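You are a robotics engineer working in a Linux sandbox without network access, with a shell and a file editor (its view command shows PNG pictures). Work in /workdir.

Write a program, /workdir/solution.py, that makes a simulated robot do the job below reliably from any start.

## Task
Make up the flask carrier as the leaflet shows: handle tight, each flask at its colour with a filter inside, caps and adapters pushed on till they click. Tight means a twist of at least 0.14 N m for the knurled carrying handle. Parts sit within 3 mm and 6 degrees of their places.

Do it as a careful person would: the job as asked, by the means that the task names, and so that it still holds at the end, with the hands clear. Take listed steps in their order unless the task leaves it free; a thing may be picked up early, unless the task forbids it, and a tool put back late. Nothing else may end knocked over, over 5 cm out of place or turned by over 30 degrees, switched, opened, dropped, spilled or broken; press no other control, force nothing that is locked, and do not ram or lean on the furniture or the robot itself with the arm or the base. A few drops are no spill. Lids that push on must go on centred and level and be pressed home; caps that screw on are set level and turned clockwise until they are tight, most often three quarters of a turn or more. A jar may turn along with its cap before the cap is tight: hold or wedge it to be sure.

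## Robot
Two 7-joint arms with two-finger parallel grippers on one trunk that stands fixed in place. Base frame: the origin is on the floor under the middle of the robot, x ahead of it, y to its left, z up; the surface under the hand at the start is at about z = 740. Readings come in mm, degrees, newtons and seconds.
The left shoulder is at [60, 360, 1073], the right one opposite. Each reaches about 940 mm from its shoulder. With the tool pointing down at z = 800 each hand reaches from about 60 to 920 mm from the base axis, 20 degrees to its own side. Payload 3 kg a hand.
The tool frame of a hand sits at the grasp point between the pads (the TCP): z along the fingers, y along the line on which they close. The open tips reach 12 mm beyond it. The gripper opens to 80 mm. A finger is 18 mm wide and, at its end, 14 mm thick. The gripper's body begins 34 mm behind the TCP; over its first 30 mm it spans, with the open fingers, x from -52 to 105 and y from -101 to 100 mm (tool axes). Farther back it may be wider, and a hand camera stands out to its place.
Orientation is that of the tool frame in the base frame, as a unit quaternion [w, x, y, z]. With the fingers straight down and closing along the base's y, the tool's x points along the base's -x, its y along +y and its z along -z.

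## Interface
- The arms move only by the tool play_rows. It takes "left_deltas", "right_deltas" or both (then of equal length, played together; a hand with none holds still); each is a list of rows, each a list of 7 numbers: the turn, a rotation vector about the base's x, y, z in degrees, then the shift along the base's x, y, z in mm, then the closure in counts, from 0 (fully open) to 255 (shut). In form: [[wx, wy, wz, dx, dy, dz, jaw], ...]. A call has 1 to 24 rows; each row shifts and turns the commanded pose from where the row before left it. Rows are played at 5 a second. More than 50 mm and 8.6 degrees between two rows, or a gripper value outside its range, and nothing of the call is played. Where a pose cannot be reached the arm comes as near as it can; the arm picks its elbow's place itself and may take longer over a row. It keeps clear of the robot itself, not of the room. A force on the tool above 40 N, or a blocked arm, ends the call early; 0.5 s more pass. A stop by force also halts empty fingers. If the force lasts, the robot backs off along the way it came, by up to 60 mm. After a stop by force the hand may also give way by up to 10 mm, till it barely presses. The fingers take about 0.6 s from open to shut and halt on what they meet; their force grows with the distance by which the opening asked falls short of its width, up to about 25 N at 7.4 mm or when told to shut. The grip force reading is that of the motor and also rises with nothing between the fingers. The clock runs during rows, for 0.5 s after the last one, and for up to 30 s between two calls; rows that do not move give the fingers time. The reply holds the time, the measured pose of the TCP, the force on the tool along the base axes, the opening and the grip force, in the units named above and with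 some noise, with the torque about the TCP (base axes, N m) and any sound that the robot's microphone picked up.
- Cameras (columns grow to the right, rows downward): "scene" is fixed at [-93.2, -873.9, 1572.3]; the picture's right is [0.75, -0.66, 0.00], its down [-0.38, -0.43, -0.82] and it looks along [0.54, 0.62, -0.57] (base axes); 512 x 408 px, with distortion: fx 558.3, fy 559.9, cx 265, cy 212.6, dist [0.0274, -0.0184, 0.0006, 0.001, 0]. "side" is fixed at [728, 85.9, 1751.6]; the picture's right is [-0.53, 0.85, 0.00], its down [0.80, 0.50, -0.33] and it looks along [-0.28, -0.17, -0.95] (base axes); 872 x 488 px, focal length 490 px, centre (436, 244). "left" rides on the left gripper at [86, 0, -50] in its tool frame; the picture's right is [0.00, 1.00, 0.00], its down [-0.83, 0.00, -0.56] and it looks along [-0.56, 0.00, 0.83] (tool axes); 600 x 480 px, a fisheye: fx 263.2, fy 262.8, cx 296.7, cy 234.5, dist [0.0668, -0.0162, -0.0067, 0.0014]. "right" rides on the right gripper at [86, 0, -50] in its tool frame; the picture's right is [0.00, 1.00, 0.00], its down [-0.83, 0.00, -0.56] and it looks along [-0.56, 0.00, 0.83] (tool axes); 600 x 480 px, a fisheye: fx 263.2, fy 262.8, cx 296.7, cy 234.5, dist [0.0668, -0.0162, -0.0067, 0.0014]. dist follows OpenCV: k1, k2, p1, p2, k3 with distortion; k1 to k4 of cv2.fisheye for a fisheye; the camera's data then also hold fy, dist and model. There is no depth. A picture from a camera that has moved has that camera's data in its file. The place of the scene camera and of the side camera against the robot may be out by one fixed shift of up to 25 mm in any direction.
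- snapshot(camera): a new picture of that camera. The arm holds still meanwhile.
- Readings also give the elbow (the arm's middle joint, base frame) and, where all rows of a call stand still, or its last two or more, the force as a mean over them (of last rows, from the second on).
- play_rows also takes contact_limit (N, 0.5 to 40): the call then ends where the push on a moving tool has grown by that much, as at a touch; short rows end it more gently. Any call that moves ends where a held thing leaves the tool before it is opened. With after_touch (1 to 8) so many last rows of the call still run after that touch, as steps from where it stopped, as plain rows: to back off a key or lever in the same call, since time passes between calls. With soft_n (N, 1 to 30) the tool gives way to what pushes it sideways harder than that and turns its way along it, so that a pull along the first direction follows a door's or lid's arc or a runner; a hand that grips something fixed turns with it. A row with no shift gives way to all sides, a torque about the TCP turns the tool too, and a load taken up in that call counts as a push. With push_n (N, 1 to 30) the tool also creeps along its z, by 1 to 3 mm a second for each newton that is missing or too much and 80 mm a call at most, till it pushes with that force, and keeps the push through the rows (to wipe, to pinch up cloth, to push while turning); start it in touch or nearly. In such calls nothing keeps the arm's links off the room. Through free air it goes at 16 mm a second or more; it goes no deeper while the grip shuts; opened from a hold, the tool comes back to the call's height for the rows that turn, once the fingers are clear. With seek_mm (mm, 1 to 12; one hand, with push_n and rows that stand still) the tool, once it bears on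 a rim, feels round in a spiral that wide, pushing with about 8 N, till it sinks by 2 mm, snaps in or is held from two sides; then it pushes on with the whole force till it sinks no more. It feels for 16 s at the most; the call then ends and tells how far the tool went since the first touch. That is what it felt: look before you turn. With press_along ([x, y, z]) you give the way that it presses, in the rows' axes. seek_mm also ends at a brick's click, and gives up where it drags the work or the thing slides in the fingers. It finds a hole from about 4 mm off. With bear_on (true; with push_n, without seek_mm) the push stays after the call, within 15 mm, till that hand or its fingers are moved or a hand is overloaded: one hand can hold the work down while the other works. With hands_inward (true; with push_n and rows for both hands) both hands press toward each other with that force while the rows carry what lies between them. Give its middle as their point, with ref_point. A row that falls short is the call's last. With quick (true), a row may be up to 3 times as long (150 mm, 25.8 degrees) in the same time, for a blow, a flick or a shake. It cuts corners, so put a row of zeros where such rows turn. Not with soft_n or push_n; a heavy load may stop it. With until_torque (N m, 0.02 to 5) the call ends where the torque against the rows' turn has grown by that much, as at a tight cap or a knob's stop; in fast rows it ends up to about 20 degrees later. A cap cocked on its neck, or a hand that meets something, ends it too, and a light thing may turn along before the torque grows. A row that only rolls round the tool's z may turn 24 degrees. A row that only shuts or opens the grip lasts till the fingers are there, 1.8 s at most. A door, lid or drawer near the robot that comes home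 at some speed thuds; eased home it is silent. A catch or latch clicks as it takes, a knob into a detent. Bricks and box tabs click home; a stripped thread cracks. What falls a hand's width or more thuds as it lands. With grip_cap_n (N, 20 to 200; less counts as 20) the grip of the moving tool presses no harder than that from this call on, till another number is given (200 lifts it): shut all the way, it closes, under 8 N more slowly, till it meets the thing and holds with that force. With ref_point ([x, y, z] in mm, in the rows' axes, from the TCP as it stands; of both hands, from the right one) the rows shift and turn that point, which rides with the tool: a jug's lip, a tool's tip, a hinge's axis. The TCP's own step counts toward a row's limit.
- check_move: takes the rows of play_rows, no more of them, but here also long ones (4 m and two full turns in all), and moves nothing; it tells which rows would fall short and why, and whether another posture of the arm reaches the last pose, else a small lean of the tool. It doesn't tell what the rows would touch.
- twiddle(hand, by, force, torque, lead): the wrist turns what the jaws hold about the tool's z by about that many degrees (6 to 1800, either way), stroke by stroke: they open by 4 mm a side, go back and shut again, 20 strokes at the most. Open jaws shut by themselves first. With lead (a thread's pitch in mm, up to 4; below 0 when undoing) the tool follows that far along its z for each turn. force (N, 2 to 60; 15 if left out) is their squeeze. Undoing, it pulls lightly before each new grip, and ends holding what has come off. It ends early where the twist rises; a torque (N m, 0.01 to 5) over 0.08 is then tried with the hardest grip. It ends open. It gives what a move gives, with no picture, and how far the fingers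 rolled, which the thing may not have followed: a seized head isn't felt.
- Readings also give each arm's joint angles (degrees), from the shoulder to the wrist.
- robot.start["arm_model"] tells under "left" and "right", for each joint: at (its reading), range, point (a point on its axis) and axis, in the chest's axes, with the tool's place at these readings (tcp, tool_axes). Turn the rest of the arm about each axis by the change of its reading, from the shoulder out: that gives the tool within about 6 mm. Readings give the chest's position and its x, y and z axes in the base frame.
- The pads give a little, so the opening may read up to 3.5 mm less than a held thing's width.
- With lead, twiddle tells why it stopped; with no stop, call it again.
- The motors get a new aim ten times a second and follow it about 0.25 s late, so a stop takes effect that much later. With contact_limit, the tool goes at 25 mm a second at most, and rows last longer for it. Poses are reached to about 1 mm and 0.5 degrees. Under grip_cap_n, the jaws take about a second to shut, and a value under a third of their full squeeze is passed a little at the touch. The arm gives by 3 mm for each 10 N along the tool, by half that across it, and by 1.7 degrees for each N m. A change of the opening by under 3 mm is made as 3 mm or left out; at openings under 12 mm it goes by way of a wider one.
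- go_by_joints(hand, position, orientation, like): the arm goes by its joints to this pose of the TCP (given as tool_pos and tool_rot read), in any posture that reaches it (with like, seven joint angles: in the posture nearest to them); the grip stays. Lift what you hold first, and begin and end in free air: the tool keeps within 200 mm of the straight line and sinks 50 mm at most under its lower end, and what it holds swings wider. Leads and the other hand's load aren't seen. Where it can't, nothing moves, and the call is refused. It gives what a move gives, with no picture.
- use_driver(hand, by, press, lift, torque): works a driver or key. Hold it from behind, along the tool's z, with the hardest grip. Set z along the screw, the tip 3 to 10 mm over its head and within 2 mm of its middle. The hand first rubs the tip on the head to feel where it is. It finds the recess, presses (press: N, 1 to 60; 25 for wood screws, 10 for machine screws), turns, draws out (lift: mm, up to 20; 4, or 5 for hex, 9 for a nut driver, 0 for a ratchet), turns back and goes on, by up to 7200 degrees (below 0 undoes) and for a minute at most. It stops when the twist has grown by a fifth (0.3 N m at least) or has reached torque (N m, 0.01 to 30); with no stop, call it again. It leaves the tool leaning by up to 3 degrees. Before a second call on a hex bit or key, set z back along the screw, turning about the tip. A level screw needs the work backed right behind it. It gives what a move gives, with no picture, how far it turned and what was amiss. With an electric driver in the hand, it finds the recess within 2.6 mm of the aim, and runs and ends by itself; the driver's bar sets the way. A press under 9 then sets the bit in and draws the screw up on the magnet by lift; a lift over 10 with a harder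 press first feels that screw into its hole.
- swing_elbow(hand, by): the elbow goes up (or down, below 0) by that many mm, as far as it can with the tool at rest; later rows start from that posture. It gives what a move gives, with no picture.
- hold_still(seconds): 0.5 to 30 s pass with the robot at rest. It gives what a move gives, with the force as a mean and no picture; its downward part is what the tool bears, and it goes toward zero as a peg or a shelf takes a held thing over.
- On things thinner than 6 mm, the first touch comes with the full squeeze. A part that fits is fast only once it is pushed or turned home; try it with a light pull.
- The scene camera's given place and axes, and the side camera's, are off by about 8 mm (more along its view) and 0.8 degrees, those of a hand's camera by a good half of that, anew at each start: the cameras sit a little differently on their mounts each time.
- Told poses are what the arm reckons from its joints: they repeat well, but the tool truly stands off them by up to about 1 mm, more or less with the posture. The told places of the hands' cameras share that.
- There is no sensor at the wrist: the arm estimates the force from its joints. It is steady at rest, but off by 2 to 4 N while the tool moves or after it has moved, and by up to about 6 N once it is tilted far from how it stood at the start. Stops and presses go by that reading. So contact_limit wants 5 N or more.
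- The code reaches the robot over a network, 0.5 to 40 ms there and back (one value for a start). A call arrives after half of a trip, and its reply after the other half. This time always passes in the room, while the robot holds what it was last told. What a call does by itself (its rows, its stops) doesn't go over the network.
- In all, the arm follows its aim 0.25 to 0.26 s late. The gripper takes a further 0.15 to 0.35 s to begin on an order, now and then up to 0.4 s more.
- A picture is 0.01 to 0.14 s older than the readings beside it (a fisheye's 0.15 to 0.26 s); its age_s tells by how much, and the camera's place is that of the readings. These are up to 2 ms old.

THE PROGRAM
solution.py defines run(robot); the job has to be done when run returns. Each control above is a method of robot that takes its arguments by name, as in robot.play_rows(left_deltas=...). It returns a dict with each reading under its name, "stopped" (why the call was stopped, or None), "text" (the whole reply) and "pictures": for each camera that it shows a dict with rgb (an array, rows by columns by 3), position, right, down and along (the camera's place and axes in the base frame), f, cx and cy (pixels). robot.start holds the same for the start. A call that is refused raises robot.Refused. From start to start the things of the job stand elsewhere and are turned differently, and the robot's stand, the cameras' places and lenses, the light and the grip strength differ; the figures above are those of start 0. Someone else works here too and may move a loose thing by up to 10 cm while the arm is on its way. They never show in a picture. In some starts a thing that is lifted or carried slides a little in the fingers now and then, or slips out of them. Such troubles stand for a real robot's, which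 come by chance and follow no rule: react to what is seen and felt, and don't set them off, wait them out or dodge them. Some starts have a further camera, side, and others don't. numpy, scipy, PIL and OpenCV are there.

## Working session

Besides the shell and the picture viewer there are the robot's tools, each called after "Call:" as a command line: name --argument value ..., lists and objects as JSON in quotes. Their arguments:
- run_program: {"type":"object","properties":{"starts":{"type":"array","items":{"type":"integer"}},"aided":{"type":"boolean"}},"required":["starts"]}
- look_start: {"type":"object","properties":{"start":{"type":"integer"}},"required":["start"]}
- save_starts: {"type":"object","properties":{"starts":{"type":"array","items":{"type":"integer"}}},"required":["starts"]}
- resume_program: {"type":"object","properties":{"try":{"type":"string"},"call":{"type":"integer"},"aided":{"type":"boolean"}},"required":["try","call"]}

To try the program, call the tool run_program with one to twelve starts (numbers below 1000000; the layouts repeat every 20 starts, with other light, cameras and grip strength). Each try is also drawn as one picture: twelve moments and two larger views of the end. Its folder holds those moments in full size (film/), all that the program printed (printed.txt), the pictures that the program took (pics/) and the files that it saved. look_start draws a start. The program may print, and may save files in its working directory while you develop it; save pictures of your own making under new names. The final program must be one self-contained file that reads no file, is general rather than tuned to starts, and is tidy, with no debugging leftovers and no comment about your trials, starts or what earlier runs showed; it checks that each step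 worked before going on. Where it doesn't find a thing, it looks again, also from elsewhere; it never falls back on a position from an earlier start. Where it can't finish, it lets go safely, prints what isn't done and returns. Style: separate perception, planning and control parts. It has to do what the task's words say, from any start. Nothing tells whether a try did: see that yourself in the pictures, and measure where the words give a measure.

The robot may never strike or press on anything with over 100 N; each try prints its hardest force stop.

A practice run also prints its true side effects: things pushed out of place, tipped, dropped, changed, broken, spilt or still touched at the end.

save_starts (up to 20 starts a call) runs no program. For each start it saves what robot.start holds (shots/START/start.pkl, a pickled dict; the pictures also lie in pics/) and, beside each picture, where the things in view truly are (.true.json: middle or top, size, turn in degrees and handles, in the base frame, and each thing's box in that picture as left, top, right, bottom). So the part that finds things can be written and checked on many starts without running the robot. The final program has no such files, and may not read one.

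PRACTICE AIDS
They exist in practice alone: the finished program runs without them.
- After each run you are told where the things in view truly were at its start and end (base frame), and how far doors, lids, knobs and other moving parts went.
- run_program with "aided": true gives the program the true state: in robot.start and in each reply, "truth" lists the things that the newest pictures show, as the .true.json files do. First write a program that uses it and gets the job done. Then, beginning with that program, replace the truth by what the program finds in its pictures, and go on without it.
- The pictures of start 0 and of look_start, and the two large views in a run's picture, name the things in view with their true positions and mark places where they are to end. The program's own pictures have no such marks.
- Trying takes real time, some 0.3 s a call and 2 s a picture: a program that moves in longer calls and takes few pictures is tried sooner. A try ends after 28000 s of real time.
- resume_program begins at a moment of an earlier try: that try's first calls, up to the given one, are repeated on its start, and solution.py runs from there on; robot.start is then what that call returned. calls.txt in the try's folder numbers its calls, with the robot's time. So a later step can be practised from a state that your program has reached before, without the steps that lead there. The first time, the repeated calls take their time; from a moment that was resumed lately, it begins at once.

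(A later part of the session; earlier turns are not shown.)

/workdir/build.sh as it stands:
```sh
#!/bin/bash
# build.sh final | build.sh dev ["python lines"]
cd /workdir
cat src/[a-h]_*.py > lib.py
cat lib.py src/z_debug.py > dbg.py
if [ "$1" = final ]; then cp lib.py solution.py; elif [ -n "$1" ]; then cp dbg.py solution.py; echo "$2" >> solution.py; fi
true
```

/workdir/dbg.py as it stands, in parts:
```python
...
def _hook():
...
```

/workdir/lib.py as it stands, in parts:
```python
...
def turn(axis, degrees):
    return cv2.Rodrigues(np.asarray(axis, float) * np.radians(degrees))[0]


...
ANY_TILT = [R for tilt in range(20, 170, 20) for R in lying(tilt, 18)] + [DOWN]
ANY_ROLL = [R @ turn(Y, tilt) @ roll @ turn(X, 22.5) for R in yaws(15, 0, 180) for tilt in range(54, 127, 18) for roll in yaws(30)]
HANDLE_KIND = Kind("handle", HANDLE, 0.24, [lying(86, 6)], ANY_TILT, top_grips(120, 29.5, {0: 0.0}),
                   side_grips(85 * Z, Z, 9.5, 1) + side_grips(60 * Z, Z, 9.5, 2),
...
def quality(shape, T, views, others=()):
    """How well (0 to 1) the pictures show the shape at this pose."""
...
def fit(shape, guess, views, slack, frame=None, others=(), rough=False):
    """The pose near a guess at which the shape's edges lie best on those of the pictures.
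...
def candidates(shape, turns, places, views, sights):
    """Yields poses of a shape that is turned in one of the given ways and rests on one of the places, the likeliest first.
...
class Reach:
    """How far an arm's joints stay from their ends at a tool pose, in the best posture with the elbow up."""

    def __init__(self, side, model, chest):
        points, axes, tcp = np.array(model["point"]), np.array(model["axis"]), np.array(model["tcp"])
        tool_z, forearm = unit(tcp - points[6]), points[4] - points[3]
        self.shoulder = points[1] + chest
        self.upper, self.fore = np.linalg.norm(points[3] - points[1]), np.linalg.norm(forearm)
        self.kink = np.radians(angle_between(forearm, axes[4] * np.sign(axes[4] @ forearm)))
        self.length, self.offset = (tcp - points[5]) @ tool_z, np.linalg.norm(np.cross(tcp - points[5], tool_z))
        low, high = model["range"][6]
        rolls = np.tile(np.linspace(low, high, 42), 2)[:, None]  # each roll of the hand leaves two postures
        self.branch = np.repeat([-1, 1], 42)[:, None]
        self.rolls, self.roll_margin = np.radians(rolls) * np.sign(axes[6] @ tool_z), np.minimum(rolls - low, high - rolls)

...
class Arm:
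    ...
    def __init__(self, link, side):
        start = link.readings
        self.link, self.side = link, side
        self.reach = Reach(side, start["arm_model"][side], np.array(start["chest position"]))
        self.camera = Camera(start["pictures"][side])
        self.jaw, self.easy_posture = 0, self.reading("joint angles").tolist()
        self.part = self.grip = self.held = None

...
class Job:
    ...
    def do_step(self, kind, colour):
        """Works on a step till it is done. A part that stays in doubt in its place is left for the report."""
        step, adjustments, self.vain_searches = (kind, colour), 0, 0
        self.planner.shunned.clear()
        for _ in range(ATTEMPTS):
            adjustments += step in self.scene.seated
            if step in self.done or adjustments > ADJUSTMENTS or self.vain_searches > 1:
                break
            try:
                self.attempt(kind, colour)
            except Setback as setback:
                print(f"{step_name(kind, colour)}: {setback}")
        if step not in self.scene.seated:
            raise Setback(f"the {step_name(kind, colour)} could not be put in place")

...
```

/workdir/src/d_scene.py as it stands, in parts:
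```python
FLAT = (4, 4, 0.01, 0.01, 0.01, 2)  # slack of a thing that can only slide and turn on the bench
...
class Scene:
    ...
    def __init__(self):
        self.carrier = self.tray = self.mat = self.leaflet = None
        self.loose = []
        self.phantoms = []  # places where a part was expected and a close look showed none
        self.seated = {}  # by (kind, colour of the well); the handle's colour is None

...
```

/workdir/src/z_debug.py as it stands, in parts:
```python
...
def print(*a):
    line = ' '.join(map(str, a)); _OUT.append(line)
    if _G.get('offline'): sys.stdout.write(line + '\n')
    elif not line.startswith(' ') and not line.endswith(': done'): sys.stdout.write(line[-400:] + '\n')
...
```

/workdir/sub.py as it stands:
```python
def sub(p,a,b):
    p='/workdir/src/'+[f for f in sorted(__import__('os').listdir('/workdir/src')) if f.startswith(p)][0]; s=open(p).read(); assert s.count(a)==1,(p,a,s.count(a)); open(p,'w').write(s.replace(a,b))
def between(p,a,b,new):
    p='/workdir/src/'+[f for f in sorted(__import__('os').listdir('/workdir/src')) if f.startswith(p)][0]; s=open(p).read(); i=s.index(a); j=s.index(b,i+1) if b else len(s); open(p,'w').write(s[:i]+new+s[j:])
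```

```bash
cd /workdir; cat src/c_*.py
```

```text
# ======================================================================================
# Perception
# ======================================================================================

DIRECTIONS = 8  # edge directions that the coarse search tells apart
BENCH_TINT = np.array([0.905, 1.125, 0.97])  # its red, green and blue under white light
PAINTS = {  # hue, how far it may stray, and the saturation from doubtful to sure
    "red": (2, 12, 0.40, 0.55), "blue": (216, 16, 0.42, 0.56), "yellow": (49, 14, 0.35, 0.55),
    "green": (138, 25, 0.33, 0.46), "brown": (12, 14, 0.18, 0.32), "mat": (208, 14, 0.12, 0.24),
    "pale red": (3, 18, 0.08, 0.22), "pale blue": (217, 16, 0.08, 0.20), "pale yellow": (51, 16, 0.08, 0.20),
    "pale green": (130, 32, 0.05, 0.15)}


class Camera:
    """A hand's fisheye. Mount is how it truly sits, against the place that the robot tells; gains undo its colour cast."""

    def __init__(self, picture):
        self.focal = np.array([picture["f"], picture["fy"]])
        self.centre = np.array([picture["cx"], picture["cy"]])
        self.distortion = np.array(picture["dist"], float)
        self.size = picture["rgb"].shape[1::-1]
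        self.mount, self.gains = np.eye(4), np.ones(3, np.float32)
        width, height = self.size
        pixels = np.stack(np.meshgrid(np.arange(1.5, width, 4), np.arange(1.5, height, 4)), -1)
        flat = cv2.fisheye.undistortPoints(((pixels - self.centre) / self.focal).reshape(-1, 1, 2),
                                           np.eye(3), self.distortion).reshape(-1, 2)
        self.rays = unit(np.column_stack([flat, np.ones(len(flat))]))
        self.in_lens = np.linalg.norm(pixels - self.centre, axis=-1) < 0.485 * width

    def project(self, points):
        """Pixels of points given in the camera's own frame."""
        off_axis = np.hypot(points[..., 0], points[..., 1]) + 1e-9
        theta = np.minimum(np.arctan2(off_axis, points[..., 2]), 1.4)
        k, square = self.distortion, theta * theta
        scale = theta * (1 + square * (k[0] + square * (k[1] + square * (k[2] + square * k[3])))) / off_axis
        return points[..., :2] * scale[..., None] * self.focal + self.centre


class View:
    """One picture of a hand's camera, with the measures of edge and colour that are drawn from it."""

    def __init__(self, camera, picture, tool, opening):
        self.camera, self.tool, self.opening = camera, tool, opening
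        axes = np.column_stack([picture["right"], picture["down"], picture["along"]])
        self.told = pose(picture["position"], Rotation.from_matrix(axes).as_matrix())
        self.rgb = cv2.GaussianBlur(picture["rgb"].astype(np.float32), (0, 0), 0.8)
        self.tensor = self._edge_tensor()
        self.mask_hand()
        self._maps = {}

    def _edge_tensor(self):
        """Per pixel: xx, xy and yy of the colour gradient, and the least square that counts as an edge."""
        light = self.rgb.mean(axis=2, keepdims=True)
        channels = 2 * self.rgb - light
        gx, gy = (cv2.Scharr(channels, cv2.CV_32F, *order, scale=1 / 32) for order in ((1, 0), (0, 1)))
        floor = (0.5 + 0.016 * cv2.blur(light, (5, 5))) ** 2
        return np.dstack([(gx * gx).mean(axis=2), (gx * gy).mean(axis=2), (gy * gy).mean(axis=2), floor])

    def mask_hand(self):
        """Marks the pixels that show the room rather than the hand itself."""
        in_tool = inverse(self.tool) @ self.pose
        ends = apply(in_tool, 250 * self.camera.rays)
        boxes = HAND_BODY[:2] + fingers(self.opening)
        covered = np.any([box.hides(in_tool[:3, 3], ends, -1.0) for box in boxes], axis=0)
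        free = self.camera.in_lens & ~covered.reshape(self.camera.in_lens.shape)
        free[[0, -1]] = free[:, [0, -1]] = False
        self.free = cv2.resize(free.astype(np.uint8), self.camera.size, interpolation=cv2.INTER_NEAREST) > 0

    @property
    def pose(self):
        return self.told @ self.camera.mount

    @property
    def eye(self):
        return self.pose[:3, 3]

    def project(self, points):
        return self.camera.project(apply(inverse(self.pose), points))

    def index(self, pixels):
        """Where pixels lie in a flattened picture; those outside it go to its border."""
        width, height = self.camera.size
        whole = np.clip(pixels + 0.5, 0, (width - 1, height - 1)).astype(np.int32)
        return whole[..., 1] * width + whole[..., 0]

    def pixels_per_mm(self, points):
        return self.camera.focal[0] / np.linalg.norm(points.mean(axis=0) - self.eye)

    def hidden(self, points, others):
        """Whether points lie behind one of the other things."""
        hidden = np.zeros(len(points), bool)
        if len(points):
            sight, eye = points - self.eye, self.eye
            for other in others:
                toward = other.middle - eye
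                nearest = np.clip(sight @ toward / np.sum(sight * sight, axis=1), 0, 1)[:, None] * sight
                if np.linalg.norm(nearest - toward, axis=1).min() < other.shape.reach:
                    back = inverse(other.pose)
                    hidden |= other.shape.hides(apply(back, eye), apply(back, points), 0.5)
        return hidden

    def shows(self, points, others=()):
        """Whether points are in the picture and not behind the hand or one of the other things."""
        return self.free.ravel()[self.index(self.project(points))] & ~self.hidden(points, others)

    def normals(self, points, directions):
        along = unit(self.project(points + 0.5 * directions) - self.project(points - 0.5 * directions))
        return np.column_stack([-along[:, 1], along[:, 0]])

    def edge_maps(self):
        """For each direction of the normal, how clearly an edge lies at or next to each pixel."""
        if "edges" not in self._maps:
            angles = np.arange(DIRECTIONS) * np.pi / DIRECTIONS
            layers = [edge_strength(self.tensor, np.float32(np.cos(a)), np.float32(np.sin(a)))[1] for a in angles]
            self._maps["edges"] = np.array([cv2.GaussianBlur(layer, (0, 0), 1.0).ravel() for layer in layers], np.float16)
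        return self._maps["edges"]

    def paint_map(self, paint):
        """How well (0 to 1) each pixel matches a paint."""
        if paint not in self._maps:
            rgb = self.rgb * self.camera.gains
            hue, saturation, value = cv2.split(cv2.cvtColor(rgb, cv2.COLOR_RGB2HSV))
            if paint == "black":
                match = ramp(value / np.median(value[self.free]), 0.67, 0.45)
            elif paint == "white":
                match = ramp(saturation, 0.28, 0.17)
            elif paint == "warm":  # steel and paper, against the cool colours of the bench and the block
                match = ramp(3 * rgb[..., 0] / (rgb.sum(axis=2) + 1), 0.93, 0.985)
            else:
                middle, stray, doubtful, sure = PAINTS[paint]
                match = ramp(np.abs(wrap(hue - middle)) / stray, 1.25, 0.75) * ramp(saturation, doubtful, sure)
            self._maps[paint] = match.ravel().astype(np.float16)
        return self._maps[paint]

    def edge_layers(self, points, directions):
        normals = self.normals(points, directions)
        return np.round(heading(normals) * DIRECTIONS / 180).astype(int) % DIRECTIONS

    def edge_peaks(self, pixels, normals, reach):
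        """The edges that cross each normal within reach: their offsets in pixels and their strengths."""
        steps = np.arange(-reach - 1, reach + 2)
        spots = (pixels[:, None] + steps[:, None] * normals[:, None]).astype(np.float32)
        tensor = cv2.remap(self.tensor, spots, None, cv2.INTER_LINEAR, borderMode=cv2.BORDER_REPLICATE)
        across, strength = edge_strength(tensor, normals[:, :1], normals[:, 1:])
        size = np.sqrt(across)
        before, here, after = size[:, :-2], size[:, 1:-1], size[:, 2:]
        peak = (here > before) & (here >= after)
        offsets = steps[1:-1] + peak * (after - before) / (2 * np.maximum(2 * here - before - after, 1e-6))
        return offsets, peak * strength[:, 1:-1] * np.sqrt(here / (size.max(axis=1, keepdims=True) + 1e-6))


def ramp(value, zero, one):
    return np.clip((value - zero) / (one - zero), 0, 1)


def edge_strength(tensor, nx, ny):
    """The squared gradient along a normal, and how clearly (0 to 1) that is an edge of this direction."""
    xx, xy, yy, floor = np.moveaxis(tensor, -1, 0)
    across = np.maximum(xx * nx * nx + 2 * xy * nx * ny + yy * ny * ny, 0)
    return across, across / (across + 4 * (xx + yy - across) + floor)


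def edge_equations(view, points, directions, blur):
    """Matches model edges to the picture's edges within about blur pixels.

    Gives a function that tells how far each point crosses its edge for a small shift and turn in a given
    frame, how far it has to go, and the weight of that match.
    """
    pixels, normals = view.project(points), view.normals(points, directions)
    offsets, strengths = view.edge_peaks(pixels, normals, int(np.ceil(2.5 * blur)) + 1)
    votes = strengths ** 2 * np.exp(-0.5 * (offsets / blur) ** 2)
    total = votes.sum(axis=1)
    error = (votes * offsets).sum(axis=1) / (total + 1e-9)
    per_mm = np.sum((view.project(points[:, None] + 0.05 * np.eye(3)) - pixels[:, None]) * normals[:, None], 2) / 0.05

    def slopes(frame):
        per_degree = np.radians(np.cross(points - frame[:3, 3], per_mm))
        return np.hstack([per_mm @ frame[:3, :3], per_degree @ frame[:3, :3]])

    return slopes, error, total / (total + 0.1) / (1 + blur ** 2)


def visible_contour(view, shape, T, others=()):
    points, directions = shape.contour(apply(inverse(T), view.eye))
    points, directions = apply(T, points), directions @ T[:3, :3].T
    shown = view.shows(points, others)
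    return points[shown], directions[shown]


def visible_marks(view, shape, T, others=()):
    """The shape's marks of colour, with only the points that the camera sees."""
    eye = apply(inverse(T), view.eye)
    marks = [(paint, apply(T, points[~shape.hides(eye, points, 0.05)])) for paint, points in shape.marks]
    return [(paint, points[view.shows(points, others)]) for paint, points in marks]


def likeness(edge, colour):
    return edge * (0.25 + 0.75 * colour)


def quality(shape, T, views, others=()):
    """How well (0 to 1) the pictures show the shape at this pose."""
    edges, colours = [np.zeros(0)], []
    for view in views:
        points, directions = visible_contour(view, shape, T, others)
        if len(points) < 8:
            continue
        within = max(1.2, 0.8 * view.pixels_per_mm(points))
        offsets, strengths = view.edge_peaks(view.project(points), view.normals(points, directions), int(2 * within) + 1)
        edges.append((strengths * np.exp(-0.5 * (offsets / within) ** 2)).max(axis=1))
        for paint, spots in visible_marks(view, shape, T, others):
            colours.extend(view.paint_map(paint)[view.index(view.project(spots))])
    edges = np.concatenate(edges)
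    enough = 0.35 * min(len(views), 3) * len(shape.contour(apply(inverse(T), views[0].eye))[0])
    return likeness(edges.sum() / max(len(edges), enough), np.mean(colours, dtype=float) if colours else 1.0)


class Probes:
    """Points on a shape at which the pictures are sampled to rate, roughly but fast, many poses near one pose."""

    def __init__(self, shape, T, views, count, others=()):
        self.sets, self.count, self.painted = [], count, bool(shape.marks)
        for view in views:
            points, directions = shape.contour(apply(inverse(T), view.eye), streaks=True)
            points, directions = apply(T, points), directions @ T[:3, :3].T
            chosen = self._pick(view, points, count, others)
            self.sets.append((0, view, points[chosen], view.edge_layers(points[chosen], directions[chosen])))
            for paint, spots in shape.marks:
                spots = apply(T, spots[~shape.hides(apply(inverse(T), view.eye), spots, 0.05)])
                self.sets.append((1, view, spots[self._pick(view, spots, count // 3 // len(shape.marks) + 1, others)], paint))

    @staticmethod
    def _pick(view, points, count, others):
        chosen = np.unique(np.linspace(0, len(points) - 1, min(count, len(points))).astype(int))
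        return chosen[~view.hidden(points[chosen], others)]

    def rate(self, move):
        """Ratings of a batch of poses; move takes points at the first pose to where they lie at each of them."""
        sums, counts = [0.0, 0.0], [0.3 * self.count, 0.1]
        for row, view, points, what in self.sets:
            index = view.index(view.project(move(points)))
            values = view.paint_map(what)[index] if row else view.edge_maps()[what, index]
            free = view.free.ravel()[index]
            sums[row] += (values * free).sum(axis=1, dtype=np.float32)
            counts[row] += free.sum(axis=1)
        return likeness(sums[0] / counts[0], sums[1] / counts[1] if self.painted else 1.0)


def explore(shape, guess, views, slack, frame, others):
    """The best-rated step away from a guess, by drawing ever tighter batches of random steps."""
    random = np.random.default_rng(0)
    probes, origin, axes = Probes(shape, guess, views, 90, others), frame[:3, 3], frame[:3, :3]
    middle, scatter = np.zeros(6), np.diag(np.square(slack))
    for _ in range(6):
        steps = random.multivariate_normal(middle, scatter, 250)
        turns = Rotation.from_rotvec(steps[:, 3:] @ axes.T, degrees=True).as_matrix().transpose(0, 2, 1)
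        ratings = probes.rate(lambda points: (points - origin) @ turns + (origin + steps[:, :3] @ axes.T)[:, None])
        best = steps[np.argsort(0.002 * np.sum(np.square(steps / slack), axis=1) - ratings)[:15]]
        middle, scatter = best.mean(axis=0), 0.8 * np.cov(best.T) + 0.2 * scatter
    return middle


def fit(shape, guess, views, slack, frame=None, others=(), rough=False):
    """The pose near a guess at which the shape's edges lie best on those of the pictures.

    Slack is how far the guess may be off in shift and turn, along the axes of the frame and about its origin.
    A rough guess is first improved by a random search.
    """
    frame = pose(apply(guess, shape.middle)) if frame is None else frame
    prior = np.diag(1 / np.square(slack))
    step = explore(shape, guess, views, slack, frame, others) if rough else np.zeros(6)
    for within in np.geomspace(1.5 if rough else 2.2, 0.5, 7):
        T = frame @ twist(step) @ inverse(frame) @ guess
        matrix, vector = prior.copy(), -prior @ step
        for view in views:
            points, directions = visible_contour(view, shape, T, others)
            if len(points) < 8:
                continue
            slopes, error, weight = edge_equations(view, points, directions, max(0.8, within * view.pixels_per_mm(points)))
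            slopes = slopes(shifted(frame, frame[:3, :3] @ step[:3]))
            weight *= min(0.3, 30 / len(points))  # errors along an edge are not independent
            matrix += slopes.T @ (weight[:, None] * slopes)
            vector += slopes.T @ (weight * error)
        step += 1.3 * np.linalg.solve(matrix, vector)
    return frame @ twist(step) @ inverse(frame) @ guess


def nearest_views(views, point, count):
    """So many views, of those that have a point in the picture the nearest first."""
    return sorted(views, key=lambda view: (not view.shows(point[None])[0], np.linalg.norm(view.eye - point)))[:count]


def candidates(shape, turns, places, views, sights):
    """Yields poses of a shape that is turned in one of the given ways and rests on one of the places, the likeliest first.

    Each stretch of the places is rated in so many sights, the nearest of the views.
    """
    tile_of = np.unique((places[:, :2] - places[:, :2].min(axis=0)) // 130, axis=0, return_inverse=True)[1]
    found = []
    for tile, R in itertools.product(np.unique(tile_of), turns):
        here = places[tile_of == tile] - Z * ((shape.skin - shape.middle) @ R[2]).min()
        centre = here.mean(axis=0)
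        for count, keep in ((14, max(100, len(here) // 12)), (60, 40)):
            probes = Probes(shape, pose(centre - R @ shape.middle, R), nearest_views(views, centre, sights), count)
            ratings = probes.rate(lambda points: points + (here - centre)[:, None])
            best = np.argsort(-ratings)[:keep]
            here, ratings = here[best], ratings[best]
        found += [(rating, place, R) for rating, place in zip(ratings, here)]
    kept = np.empty((0, 2, 3))
    for _, place, R in sorted(found, key=lambda entry: -entry[0])[:1500]:
        T = pose(place - R @ shape.middle, R)
        ends = apply(T, shape.skin[[0, -1]])
        if (np.linalg.norm(kept - ends, axis=2).max(axis=1) > 14).all():
            kept = np.vstack([kept, [ends]])
            yield T


def balance_colours(view):
    """Finds a camera's colour cast from a view of the bench."""
    points = grid((380, -400, TABLE_Z), (780, 400, TABLE_Z), 12.0)
    colours = view.rgb.reshape(-1, 3)[view.index(view.project(points[view.shows(points)]))] + 1
    tint = np.median(colours / colours.mean(axis=1, keepdims=True), axis=0)
    view.camera.gains = np.clip(BENCH_TINT / tint, 0.85, 1.15).astype(np.float32)


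def find_pads(camera, views):
    """A first guess of how a camera sits on its hand: the shift that brings the pads onto their edges."""
    shifts = grid([-16] * 3, [16] * 3, 1.5)
    score = -0.5 * np.sum(shifts ** 2, axis=1) / 80 ** 2
    for view in views:
        pads, along = pad_edges(view.opening)
        pads, along = apply(view.tool, pads[::2]), along[::2] @ view.tool[:3, :3].T
        pixels = camera.project(apply(inverse(view.told), pads) - shifts[:, None])
        score += view.edge_maps()[view.edge_layers(pads, along), view.index(pixels)].mean(axis=1) / len(views)
    camera.mount = pose(shifts[np.argmax(score)])
    for view in views:
        view.mask_hand()


def calibrate(camera, views, carrier):
    """Finds how a camera sits on its hand, from its own pads and from the carrier in several views.

    Gives the carrier's pose, which is found along with it.
    """
    prior = np.diag(1 / np.square([5.0] * 3 + [0.5] * 3 + [20.0] * 3))
    frame, flat = pose(carrier[:3, 3]), np.eye(6)[:, [0, 1, 5]]
    total, T = np.concatenate([camera.mount[:3, 3], rotation_vector(camera.mount[:3, :3]), [0, 0, 0]]), carrier
    for blur in np.geomspace(4, 0.8, 16):
        matrix, vector = prior.copy(), -prior @ total
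        for view in views:
            pads, along = pad_edges(view.opening)
            sights = [(*visible_contour(view, CARRIER, T), flat, blur),
                      (apply(view.tool, pads), along @ view.tool[:3, :3].T, 0 * flat, min(blur, 2.0))]
            for points, directions, moved, within in sights:
                if len(points) < 8:
                    continue
                slopes, error, weight = edge_equations(view, points, directions, within)
                slopes = np.hstack([-slopes(view.pose), slopes(frame) @ moved])
                matrix += slopes.T @ (weight[:, None] * slopes)
                vector += slopes.T @ (weight * error)
        total += np.linalg.solve(matrix, vector)
        camera.mount = twist(total[:6])
        T = frame @ twist(flat @ total[6:]) @ inverse(frame) @ carrier
    return T
```

```bash
cd /workdir; cat src/d_*.py
```

```text
FLAT = (4, 4, 0.01, 0.01, 0.01, 2)  # slack of a thing that can only slide and turn on the bench
PLAIN, FAINT = 1.4, 0.7  # a part is plainly or faintly seen at so many times the quality that counts as seen
BENCH = np.array([[250.0, -580.0], [930.0, 470.0]])  # where the things of the job may be


def round_about(point, reach):
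    """The part of the bench within reach of a point, as its two corners."""
    return np.clip([point[:2] - reach, point[:2] + reach], *BENCH)


def right_way_round(T, views, others):
    """Of an adapter's pose and the same turned end for end, the one whose flange is where the pictures show it."""
    def merit(U):
        flange = fit(FLANGE, U, views, np.ones(6), pose(apply(U, FLANGE.middle)), others)
        return quality(ADAPTER, U, views, others) + quality(FLANGE, flange, views, others)
    return max((T, fit(ADAPTER, T @ END_FOR_END, views, (1.5, 1.5, 1, 3, 3, 3), others=others, rough=True)), key=merit)


def best_of(trials, favours=itertools.repeat(1.0)):
    """The best of some fits, each a quality and a pose. A favour makes a likelier fit count for more."""
    return max(zip(trials, favours), key=lambda entry: entry[0][0] * entry[1])[0]


class Scene:
    """What is known of the bench: the carrier with what is seated on it, the loose parts, and the rest."""

    def __init__(self):
        self.carrier = self.tray = self.mat = self.leaflet = None
        self.loose = []
        self.phantoms = []  # places where a part was expected and a close look showed none
        self.seated = {}  # by (kind, colour of the well); the handle's colour is None

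    def things(self, *without):
        everything = [self.carrier, self.tray, self.mat, self.leaflet, *self.loose, *self.seated.values()]
        return [thing for thing in everything if thing is not None and thing not in without]

    def loose_of(self, kind):
        return [thing for thing in self.loose if thing.kind is kind]

    def stack(self, colour):
        """What is seated in one well, from the bottom up."""
        return [thing for (_, well), thing in self.seated.items() if well == colour]

    def support(self, kind, colour):
        """The thing that takes a part."""
        if kind is ADAPTER_KIND:
            return self.seated[CAP_KIND, colour]
        return self.seated[FLASK_KINDS[colour], colour] if kind in (FILTER_KIND, CAP_KIND) else self.carrier

    def goal(self, kind, colour):
        """Where a part belongs. Adapters lean away from the carrier's labels."""
        T, support = self.carrier.pose @ pose((WELL_X.get(colour, 0.0), 0, kind.seat)), self.support(kind, colour)
        if support is not self.carrier:
            T[:2, 3] = apply(support.pose, support.shape.solids[-1].b)[:2]
        return T

    def bench(self):
        """Two corners of the stretch round the fixtures that is sure to be bench, well back from its edges."""
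        fixtures = np.vstack([thing.skin for thing in (self.carrier, self.tray, self.mat) if thing])[:, :2]
        return np.array([fixtures.min(axis=0) + (10, -150), fixtures.max(axis=0) + (100, 0)])

    def overhang(self, points):
        """How far some points reach beyond that stretch."""
        low, high = self.bench()
        return max(0.0, (low - points[:, :2]).max(), (points[:, :2] - high).max())

    def surface(self, points, inset=2.0):
        """The height of what is under each point: the bench, or a top of the mat, the tray or the carrier."""
        heights = np.full(len(points), TABLE_Z)
        for thing in filter(None, (self.mat, self.tray, self.carrier)):
            local = apply(inverse(thing.pose), points)
            for box in thing.shape.solids:
                inside = (local[:, :2] > box.low[:2] + inset) & (local[:, :2] < box.high[:2] - inset)
                over = inside.all(axis=1) & (local[:, 2] > box.high[2] - SHEET - 4)
                heights[over] = np.maximum(heights[over], TABLE_Z + box.high[2])
        return heights

    def resting_places(self, corners, spacing):
        """A grid of points on the bench, the mat, the tray and the carrier."""
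        places = grid((*corners[0], TABLE_Z + 100), (*corners[1], TABLE_Z + 100), spacing)
        places[:, 2] = self.surface(places, 0.0)
        return places

    def find_fixture(self, shape, turns, corners, views, sure):
        """The carrier, the tray, the mat or the leaflet, or None."""
        places = grid((*corners[0], TABLE_Z), (*corners[1], TABLE_Z), 6.0 if shape in (CARRIER, LEAFLET) else 4.0)
        poses = [fit(shape, T, views, FLAT, rough=True) for T in itertools.islice(candidates(shape, turns, places, views[:2], 2), 4)]
        best = max(poses, key=lambda T: quality(shape, T, views))
        return Thing(shape, best) if quality(shape, best, views) >= sure else None

    def move_carrier(self, T):
        change = T @ inverse(self.carrier.pose)
        for thing in (self.carrier, *self.seated.values()):
            thing.pose = rigid(change @ thing.pose)

    def find_carrier(self, views, corners, turns):
        found = self.find_fixture(CARRIER, turns, corners, views, 0.33)
        if found and self.carrier:
            self.move_carrier(found.pose)
        self.carrier = self.carrier or found
        return found is not None

    def confirm_carrier(self, view, held=()):
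        """Corrects the carrier's pose by a new view. False if it is not there."""
        others = self.things(self.carrier) + list(held)
        T = fit(CARRIER, self.carrier.pose, [view], (1.5, 1.5, 0.01, 0.01, 0.01, 0.5), others=others)
        if quality(CARRIER, T, [view], others) < 0.2:
            return False
        self.move_carrier(T)
        return True

    def _standing_in_holes(self, kind):
        """Yields guesses at parts of this kind that stand in the block's holes."""
        if kind is HANDLE_KIND:
            guesses = [pose(HANDLE_HOLE)]
        else:
            guesses = [pose(hole - X, turn(Y, 4) @ turn(Z, -90)) for hole in ADAPTER_HOLES if kind is ADAPTER_KIND]
        for guess in guesses if self.tray else ():
            yield Thing(kind.shape, self.tray.pose @ guess, kind, in_hole=True)

    def _refit(self, thing, guess, views, slack, rough=True):
        """Fits a loose part to some views, from a guess at its pose. Gives the quality and the pose."""
        others, frame, views = self.things(thing), None, nearest_views(views, thing.middle, 5)
        if thing.in_hole:
            slack, frame = (0.7, 0.7, 0.3, 1, 1, 4 if thing.kind is ADAPTER_KIND else 0.01), pose(guess[:3, 3])
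        T = fit(thing.shape, guess, views, slack, frame, others, rough)
        if thing.kind is ADAPTER_KIND and not thing.in_hole:
            T = right_way_round(T, views, others)
        return quality(thing.shape, T, views, others), T

    def _tumbled(self, thing, views):
        """The quality and the pose of a part that is about where it seemed to be, but turned in any way."""
        tops = self.resting_places(round_about(thing.middle, 24), 4.0)
        places = np.unique(np.vstack([tops, tops * (1, 1, 0) + TABLE_Z * Z]), axis=0)
        guesses = itertools.islice(candidates(thing.shape, thing.kind.tumbles, places, views, 3), 6)
        return best_of(self._refit(thing, guess, views, (3, 3, 4, 9, 9, 9)) for guess in guesses)

    def _lying_about(self, kind, turns, views, corners):
        """Yields guesses at parts of this kind that rest somewhere in one of the given ways, the likeliest first."""
        places = self.resting_places(corners, 2.5 if turns is UPRIGHT else 4.0)
        if self.leaflet:
            local = apply(inverse(self.leaflet.pose), places)
            places = places[(np.abs(local[:, 1]) > 230) | (local[:, 2] > 22)]
        for T in candidates(kind.shape, turns, places, views, 3) if len(places) else ():
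            yield Thing(kind.shape, T, kind)

    def _clashes(self, thing, share):
        """Whether a part would be the twin of one that is known, or have more than a share of it inside another thing."""
        twins = [other for other in self.loose_of(thing.kind) if np.linalg.norm(other.middle - thing.middle) < 16]
        solid = [other for other in self.things(thing, self.mat) if not (thing.in_hole and other is self.tray)]
        return bool(twins) or any(other.holds(thing.skin + 3 * Z * (other.kind is None)).mean() > share for other in solid)

    def discover(self, kind, views, corners, total, rigour=1.0):
        """Adds loose parts of a kind, as some views show them, till there are so many. Less rigour admits fainter ones."""
        doubtful, tried = [], []

        def lacking():
            return len(self.loose_of(kind)) < total

        def admit(merit, thing, least):
            least += 0.2 * sum(np.linalg.norm(thing.middle - place) < 12 for place in self.phantoms)
            if lacking() and merit >= least * thing.sure and not self._clashes(thing, 0.15):
                self.loose.append(thing)
            elif merit >= 0.4 * thing.sure and not thing.in_hole:
                doubtful.append((merit, thing))

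        for turns in [None] + kind.rests:
            tilt = {FILTER_KIND: 12, CAP_KIND: 6}.get(kind, 0.3) if turns is UPRIGHT else 10
            slack = (2.5, 2.5, 3, tilt, tilt, 0.01 if turns is UPRIGHT else 6)
            guesses = self._lying_about(kind, turns, views, corners) if turns else self._standing_in_holes(kind)
            guesses = (guess for guess in guesses if not self._clashes(guess, 0.3))
            for _ in range(3):
                found = []
                for thing in itertools.islice(guesses, 7 if lacking() else 0):
                    merit, thing.pose = self._refit(thing, thing.pose, views, slack)
                    found.append((merit, thing))
                for merit, thing in sorted(found, key=lambda entry: -entry[0]):
                    admit(merit, thing, rigour if thing.in_hole else 1.0 if turns is UPRIGHT else PLAIN)
        for merit, thing in sorted(doubtful, key=lambda entry: -entry[0]):
            fresh = len(tried) < 4 and all(np.linalg.norm(thing.middle - place) > 20 for place in tried)
            if lacking() and fresh and not self._clashes(thing, 0.3):
                tried.append(thing.middle)
                merit, thing.pose = best_of([(merit, thing.pose), self._tumbled(thing, views)], (1.2, 1.0))
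                admit(merit, thing, rigour)

    def confirm(self, thing, views):
        """Corrects a loose part's pose by close views. False if it is no longer there."""
        spin = 0.01 if thing.kind is not ADAPTER_KIND and thing.tilt < 45 else 3
        tilt = 0.2 if thing.kind in FLASK_KINDS.values() and thing.tilt < 10 else 2.0 * len(views)
        loosely = (0.8 * len(views) ** 2, tilt, tilt, spin)
        trials = [self._refit(thing, thing.pose, views, (1.5, 1.5, *loosely), rough=False),
                  self._refit(thing, thing.pose, views, (7, 7, *loosely))]
        merit, T = best_of(trials, (1.15, 1.0))
        if thing.tilt > 10:
            if merit < PLAIN * thing.sure and len(views) > 1:
                merit, T = best_of([(merit, T), self._tumbled(thing, views)], (1.15, 1.0))
            at_rest = self._refit(thing, toppled(thing.shape, T, self.surface), views, (3, 3, 0.3, 0.4, 0.4, spin))
            merit, T = best_of([(merit, T), at_rest], (1.0, 1.15))
        if merit < 0.8 * thing.sure:
            self.phantoms.append(thing.middle)
            return False
        thing.pose = T
        return True

    def confirm_held(self, thing, grip, *views):
        """Corrects the pose of a part that may have slid, swung or rolled between the pads. The first view is its hand's."""
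        others, hand, trials = self.things(thing), views[0].tool, []
        narrowed = views[0].opening / grip.width if thing.kind.soft else 1.0
        squash = hand @ np.diag([1, narrowed, 1, 1]) @ inverse(hand)
        axis = thing.pose[:3, :3] @ grip.axis
        across = unit(np.cross(hand[:3, 1], axis))
        frame = pose(apply(thing.pose, grip.point), np.column_stack([across, np.cross(axis, across), axis]))
        roll = 4.0 if thing.kind is ADAPTER_KIND and not grip.squares else 0.01
        for slack in ((0.3, 0.2, 0.3, 0.3, 0.6, roll), (3, 0.3, 5, 1, 8, 2 * roll), (6, 0.3, 9, 1, 16, 3 * roll)):
            T = fit(thing.shape, squash @ thing.pose, views, slack, frame, others, rough=slack[0] > 1)
            trials.append((quality(thing.shape, T, views, others), T))
        merit, T = best_of(trials, (1.2, 1.0, 0.9))
        thing.pose = rigid(inverse(squash) @ T)
        return merit

    def confirm_support(self, thing, view, held):
        """Corrects by a view where a seated part stands in the play of its well."""
        others = self.things(thing) + [held]
        T = fit(thing.shape, thing.pose, [view], (1.2, 1.2, 0.2, 0.2, 0.2, 0.01), others=others)
        if quality(thing.shape, T, [view], others) >= FAINT * thing.sure:
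            thing.pose = T

    def confirm_seated(self, thing, views):
        """Measures how a part sits that has just been put in its place. Gives how well it is seen there, from FAINT to PLAIN."""
        others, trials, roll = self.things(thing), [], 6.0 if thing.kind is ADAPTER_KIND else 0.01
        guesses = [(thing.pose, (1, 1, 0.6, 0.6, 0.6, roll)), (thing.pose, (1.5, 1.5, 4, 6, 6, 2 * roll)),
                   (thing.pose, (2, 2, 4, 16, 16, 2 * roll))]
        if thing.kind is ADAPTER_KIND:
            turned = max((thing.pose @ pose(R=R) for R in yaws(6)), key=lambda T: quality(ADAPTER, T, views, others))
            guesses.append((turned, guesses[0][1]))
        for guess, slack in guesses:
            T = fit(thing.shape, guess, views, slack, pose(guess[:3, 3]), others, rough=slack[2] > 1)
            trials.append((quality(thing.shape, T, views, others), T))
        merit, T = best_of(trials, (1.25, 1.0, 1.0, 1.15))
        if merit >= FAINT * thing.sure:
            thing.pose = T
        return merit / thing.sure

    def flaw(self, thing, colour, leeway=1.0):
        """What is wrong with how a seated part sits, or None. Less leeway finds smaller faults too."""
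        off = inverse(self.goal(thing.kind, colour)) @ thing.pose
        if abs(off[2, 3]) > 2.7 * leeway:
            return f"it sits {off[2, 3]:.0f} mm too high"
        if thing.tilt > 4 * leeway:
            return f"it leans by {thing.tilt:.0f} degrees"
        if thing.kind is ADAPTER_KIND and abs(heading(off[:3, 0])) > 3.5 * leeway:
            return f"it is turned by {heading(off[:3, 0]):.0f} degrees"
        return None
```

```bash
cd /workdir; cp -r src src_bak_1840; sed -i 's/\btrials\b/fits/g' src/d_scene.py; grep -n "Reach(" *.py src/*.py | grep -v "^lib\|^dbg\|^solution"; cat > e2.py <<'EOF'
from sub import *
sub('e_','def __init__(self, side, model, chest):','def __init__(self, model, chest):')
sub('f_','Reach(side, start["arm_model"][side]','Reach(start["arm_model"][side]')
sub('d_','''        poses = [fit(shape, T, views, FLAT, rough=True) for T in itertools.islice(candidates(shape, turns, places, views[:2], 2), 4)]
        best = max(poses, key=lambda T: quality(shape, T, views))''','''        guesses = itertools.islice(candidates(shape, turns, places, views[:2], 2), 4)
        best = max((fit(shape, T, views, FLAT, rough=True) for T in guesses), key=lambda T: quality(shape, T, views))''')
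sub('b_','''ANY_ROLL = [R @ turn(Y, tilt) @ roll @ turn(X, 22.5) for R in yaws(15, 0, 180) for tilt in range(54, 127, 18) for roll in yaws(30)]''',
'''ANY_ROLL = [R @ turn(Y, tilt) @ roll @ turn(X, 22.5)
            for R in yaws(15, 0, 180) for tilt in range(54, 127, 18) for roll in yaws(30)]''')
sub('g_','''    except Setback as setback:
        print(f"Stopping: {setback}")''','''    except Exception as trouble:  # whatever it is, the hands still have to let go and get clear
        print(f"Stopping: {trouble}")''')
EOF
python3 e2.py; cat src/z_debug.py | head -170
```

```text
t11.py:5:    R=Reach(h,st['arm_model'][h],np.array(st['chest position'])); print(vars(R))
t13.py:5:RE={h:Reach(h,s['arm_model'][h],np.array(s['chest position'])) for h in SIDES}
src/f_control.py:63:        self.reach = Reach(side, start["arm_model"][side], np.array(start["chest position"]))


# ---------------- development only ----------------
import pickle, io, time, sys, traceback, copy
RESUME = None      # (run folder, index of saved state)
EXTRA = False
OFFSET = None
UNWIND = False
ONLY = None        # stop after so many steps
_G = {}
def _names():
    out = {}
    def add(name, v):
        if isinstance(v, (Kind, Shape, Grip)): out.setdefault(id(v), (name, v))
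        if isinstance(v, Kind):
            for i, g in enumerate(v.grips + list(v.presses)): add(f"{name}.g{i}", g)
    for k, v in list(globals().items()):
        if k.isupper():
                for kk, vv in v.items(): add(f"{k}.{kk}", vv)
            else: add(k, v)
    return out
def _dumps(obj):
    names = _names(); f = io.BytesIO()
    class P(pickle.Pickler):
        def persistent_id(s, o):
            if id(o) in names: return names[id(o)][0]
            if isinstance(o, type) and globals().get(o.__name__) is o: return 'class:' + o.__name__
    P(f).dump(obj); return f.getvalue()
def _loads(b):
    names = dict(_names().values())
    class U(pickle.Unpickler):
        def persistent_load(s, n): return globals()[n[6:]] if n.startswith('class:') else names.get(n)
    return U(io.BytesIO(b)).load()
def _state(job):
    return _dumps(dict(scene=vars(job.scene), job={k: v for k, v in vars(job).items() if k not in ('link', 'arms', 'scene', 'planner')},
                       arms={s: dict(mount=a.camera.mount, gains=a.camera.gains, jaw=a.jaw, part=a.part, grip=a.grip, held=a.held) for s, a in job.arms.items()}))
def _restore(job, b):
    st = _loads(b); vars(job.scene).update(st['scene']); vars(job).update(st['job'])
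    if 'done' not in st['job']: job.done = set(job.scene.seated); job.fastened = set(job.done)
    for s, d in st['arms'].items():
        job.arms[s].camera.mount = d.pop('mount'); job.arms[s].camera.gains = d.pop('gains', job.arms[s].camera.gains); vars(job.arms[s]).update(d)
def _strip(r):
    r = dict(r); r['pictures'] = {c: {k: v for k, v in p.items() if k != 'rgb'} for c, p in r.get('pictures', {}).items()}; r.pop('text', None); return r
class _Spy:
    def __init__(s, robot, start):
        s.r, s.start, s.Refused, s.log, s.states, s.truth, s.t, s.base = robot, start, robot.Refused, [], [], start.get('truth', []), start.get('time', 0), 0
    def __getattr__(s, name):
        def f(**k):
            try: r = getattr(s.r, name)(**k)
            except s.Refused as e:
                s.log.append((name, k, str(e))); raise
            s.log.append((name, k, _strip(r))); s.t = r.get('time', s.t)
            if name == 'snapshot': s.truth = r.get('truth', []); _watch(s)
            if name == 'check_move' and 'in reach' not in r['text']: _say('[check]', r['text'][:260])
            if name == 'go_by_joints': _say('[go_by_joints]', r.get(k['hand'] + '_joint angles'), r.get(k['hand'] + '_tool_pos'))
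            if r.get('stopped') or r.get('heard'): _say(f"[{name}] stopped={str(r.get('stopped'))[:150]} heard={r.get('heard')}")
            return r
        return f
def _say(*a): print(f"   #{_G['spy'].base + len(_G['spy'].log)} t{_G['spy'].t:.0f}", *a)
_OUT = []
def print(*a):
    line = ' '.join(map(str, a)); _OUT.append(line)
    if _G.get('offline'): sys.stdout.write(line + '\n')
    elif not line.startswith(' ') and not line.endswith(': done'): sys.stdout.write(line[-400:] + '\n')
def _watch(s):
    known = _G.setdefault('known', {}); job = _G.get('job')
    for t in s.truth:
        c = np.array(t['centre']); ps = known.setdefault(t['name'], [])
        hands = [a for a in job.arms.values() if np.linalg.norm(a.pose[:3, 3] - c) < 75 and a.part] if job else []
        if hands and hands[0].part and _true(hands[0].part) is t and np.linalg.norm(hands[0].part.middle - c) < 30:
            a = hands[0]; _say(f"   in hand: true {np.round(apply(inverse(a.pose), c), 1)} tilt {t['tilt']} believed {np.round(apply(a.held, a.part.shape.middle), 1)} w {a.opening}")
        elif not any(np.linalg.norm(c - p) < 3.5 for p in ps):
            if s.log: _say('   NEW POS', t['name'], c, 'yaw', t['yaw'], 'tilt', t['tilt'])
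            ps.append(c)
_KEY = {'handle': 'handle', 'filter': 'filter', 'cap': 'rubber cap', 'adapter': 'adapter'}
def _true(thing):
    n = thing.kind.name if thing.kind else 'carrier'
    key = _KEY.get(n, n.replace(' flask', '-taped'))
    ts = [t for t in _G['spy'].truth if key in t['name']]
    return min(ts, key=lambda t: np.linalg.norm(np.array(t['centre']) - thing.middle)) if ts else None
def _err(thing):
    t = _true(thing); s = f"at {np.round(thing.middle, 1)} tilt {thing.tilt:.1f}"
    if t and np.linalg.norm(thing.middle - t['centre']) < 40: s += f" | err {np.round(thing.middle - t['centre'], 1)} true tilt {t.get('tilt')}"
    return s
def _wrap(cls, name, after=None, before=None):
    old = getattr(cls, name)
    def new(self, *a, **k):
        if before: before(self, *a, **k)
        t = time.process_time(); r = old(self, *a, **k)
        if after: after(self, r, time.process_time() - t, *a, **k)
        return r
    setattr(cls, name, new)
def _save():
    s = _G['spy']
    if not _G.get('offline'): open('debug.txt', 'w').write('\n'.join(_OUT) + '\n')
    if not _G.get('offline'): pickle.dump(dict(start=_strip(s.start), log=s.log, states=s.states, base=s.base, start_rgb={h: s.start['pictures'][h]['rgb'] for h in SIDES}), open('log.pkl', 'wb'))
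def _before_attempt(job, kind, colour):
    _G['job'] = job; s = _G['spy']; s.states.append((s.base + len(s.log), step_name(kind, colour), _state(job))); _say(f"== state {len(s.states) - 1}: {step_name(kind, colour)}")
def _after_survey(job, r, dt):
    if ONLY == 0: _before_attempt(job, HANDLE_KIND, None)
    _G['spy'].truth = _G['spy'].start.get('truth', [])
    _say(f"survey cpu {dt:.0f}", {s: np.round(a.camera.mount[:3, 3], 1).tolist() for s, a in job.arms.items()}, 'fixtures', [t and np.round(t.middle).tolist() for t in (job.scene.tray, job.scene.mat, job.scene.leaflet)])
    for t in [job.scene.carrier] + job.scene.loose: print('      ', t.kind.name if t.kind else 'carrier', 'hole' * t.in_hole, _err(t))
def _g(p): return f"{p.side} tilt {p.grip.tilt} pt {np.round(p.grip.point)} depth {p.grip.depth} open {p.opening} yaw {heading(-p.tool[:3, 0]):.0f} lean {angle_between(p.tool[:3, 2], -Z):.0f} cost {p.cost:.1f}"
def _hook():
    _wrap(Job, 'attempt', before=_before_attempt)
    _wrap(Job, 'survey', _after_survey)
    _wrap(Job, 'choose', lambda j, r, dt, *a: _say(f"choose {dt:.1f}s {_g(r[1])}"))
    _wrap(Job, 'show', lambda j, r, dt, *a: _say(f"show {r and _g(r)}"))
    _wrap(Job, 'set_down', lambda j, r, dt, *a, **k: _say(f"set_down {r} {dt:.1f}s", r and _err(j.scene.loose[-1])))
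    _wrap(Job, 'hand_over', lambda j, r, dt, *a: _say(f"hand_over {r} {dt:.1f}s"))
    _wrap(Arm, 'slide', lambda a, r, dt, t, st: _say(f"slid {np.round(r)} of {np.sum(st, axis=0)}"))
    _wrap(Scene, 'confirm', lambda sc, r, dt, th, vs: _say(f"confirm {r} q {quality(th.shape, th.pose, vs, sc.things(th)):.2f}", _err(th)))
    _wrap(Scene, 'confirm_held', lambda sc, r, dt, th, g, *v: _say(f"held q {r:.2f} moved {np.round(apply(inverse(v[0].tool), th.middle) - apply(inverse(v[0].tool), _G['m']), 1)}", _err(th)), lambda sc, th, *v: _G.update(m=th.middle))
    _wrap(Scene, 'confirm_seated', lambda sc, r, dt, th, vs: _say(f"seated {th.kind.name} {r:.1f} q {quality(th.shape, th.pose, vs, sc.things(th)):.2f} dz {th.pose[2, 3] - TABLE_Z - th.kind.seat:.1f}", _yaw(sc, th), _err(th)))
    _wrap(Scene, 'confirm_support', lambda sc, r, dt, th, v, h: _say(f"support {th.kind.name} q {quality(th.shape, th.pose, [v], sc.things(th) + [h]):.2f}", _err(th)))
    _wrap(Scene, 'discover', lambda sc, r, dt, k, v, c, n, *a: _say(f"discover {k.name} {len(sc.loose_of(k))}/{n} {dt:.0f}s") if len(sc.loose_of(k)) < n or _G['spy'].states else None)
    _wrap(Scene, 'confirm_carrier', lambda sc, r, dt, v, h=(): _say(f"carrier {r} q {quality(CARRIER, sc.carrier.pose, [v], sc.things(sc.carrier) + list(h)):.2f} yaw {heading(sc.carrier.pose[:3, 0]):.1f}", _err(sc.carrier)))
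    _wrap(Arm, 'take', lambda a, r, dt, p, g: _say(f"took w {a.opening} F {a.reading('finger_force')} {_g(g)}") or (EXTRA and a.look()))
    _wrap(Arm, 'twist_felt', lambda a, r, dt, *k: _say('twist', np.round(r, 2).tolist()))
    _wrap(Arm, 'feel', lambda a, r, dt, *d: _G.setdefault('feel', []).append('P' * (len(d) > 1) + f"{a.pose[2, 3]:.1f}:{r:.0f}" + '*' * bool(a.link.readings.get('heard'))))
    _wrap(Arm, 'lower', lambda a, r, dt, *k: _say('lower', np.round(r[0], 1), r[1], ' '.join(_G.pop('feel')), 'F', a.reading('mean force').round(1)))
    if UNWIND:
        old_survey = Job.survey
        def survey(job):
            old_survey(job); a = job.arms['left']; job.go(a, pose((520, 200, 1000), turn(Z, -150) @ DOWN)); a.unwind(shifted(PARKED['left'], 50 * Z))
        Job.survey = survey
    if OFFSET:
        old = Job.line_up
        def line_up(job, arm, *a):
            d = old(job, arm, *a); arm.move(shifted(arm.pose, np.array(OFFSET))); return d
        Job.line_up = line_up
def _yaw(sc, th):
    t = _true(th)
    return f"yaw {wrap(heading(th.pose[:3, 0]) - heading(sc.carrier.pose[:3, 0])):.1f} true {t and wrap(t['yaw'] - heading(sc.carrier.pose[:3, 0])):.1f}" if th.kind is ADAPTER_KIND and t else ''
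_run = run
def run(robot):
    np.set_printoptions(suppress=True, precision=1)
    start = robot.start
    if RESUME:
        old = pickle.load(open(f'/workdir/runs/{RESUME[0]}/log.pkl', 'rb')); n, name, blob = old['states'][RESUME[1]]
        start = {**old['start'], **start, 'arm_model': old['start']['arm_model'], 'pictures': {h: dict(old['start']['pictures'][h], rgb=old['start_rgb'][h]) for h in SIDES}}
        last = [r for _, _, r in old['log'][:n - old['base']] if isinstance(r, dict) and 'left_tool_pos' in r]
        if last and 'left_tool_pos' not in robot.start: start.update({k: v for k, v in last[-1].items() if k != 'pictures'})
    spy = _G['spy'] = _Spy(robot, start)
    _watch(spy)
    if RESUME:
        spy.base = n; Job.survey = lambda job: _restore(job, blob)
    do = Job.do_step
    def do_step(job, kind, colour):
        if (kind, colour) in job.done: return
        _G['n'] = _G.get('n', 0) + 1
        if ONLY is not None and _G['n'] > ONLY: raise Setback('enough')
        do(job, kind, colour)
    Job.do_step = do_step
    _hook(); t = time.process_time()
    try: _run(spy)
    except Exception:
        if _G.get('offline'): raise
        print(traceback.format_exc())
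    _say(f"end cpu {time.process_time() - t:.0f}"); _save()
```

```bash
cd /workdir; cat > e2.py <<'EOF'
from sub import *
sub('z_','''    _hook(); t = time.process_time()
''','''    mk = Job.make_up
    def make_up(job):
        try: mk(job)
        except Setback: raise
        except Exception:
            print('CRASH' + traceback.format_exc()); raise
    Job.make_up = make_up
    _hook(); t = time.process_time()
''')
EOF
python3 e2.py; ./build.sh dev "pass"; python3 unused.py | head -5; timeout 500 python3 mock.py 13:14 -1 2>&1 | tail -5; df -h /workdir | tail -1; du -sh runs; ls runs | tail -8
```

```text
unused ['run', '__init__', '__init__', '__init__', '__init__', '__init__', '__init__', '__init__', '__init__', '__init__', '__init__', '__init__', '__init__', '__init__']
attrs stored only []
outline {'spacing', 'eye', 'streaks'}
[]
[(1366, '            cramped = kind.presses and not thing.in_hole and not self.lies_open(thing, 0 * Z)'), (1501, '                if self.lies_open(thing, tried[-1]):'), (1513, '    def lies_open(self, thing, shift):'), (2284, '                print(f"{step_name(kind, colour)}: {setback}")'), (2300, '                    print(f"{step_name(*step)}: {flaw}")'), (2324, '                print(f"While taking the {arm.side} hand clear: {setback}")'), (2332, '        print(f"Stopping: {trouble}")'), (2335, '    print("Not done: " + ", ".join(left) if left else "The carrier is made up.")')]
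== 019_start54 seed -1: OK t 32 cpu 4
== 019_start50 seed -1: OK t 38 cpu 3
== 019_start55 seed -1: OK t 37 cpu 4
== 018_start40 seed -1: OK t 37 cpu 6
== 019_start56 seed -1: OK t 42 cpu 7
/dev/vda        252G  4.7G   77G   6% /
3.1G	runs
028_start112
029_start104
030_start111
030_start113
030_start116
030_start122
030_start124
030_start135
```

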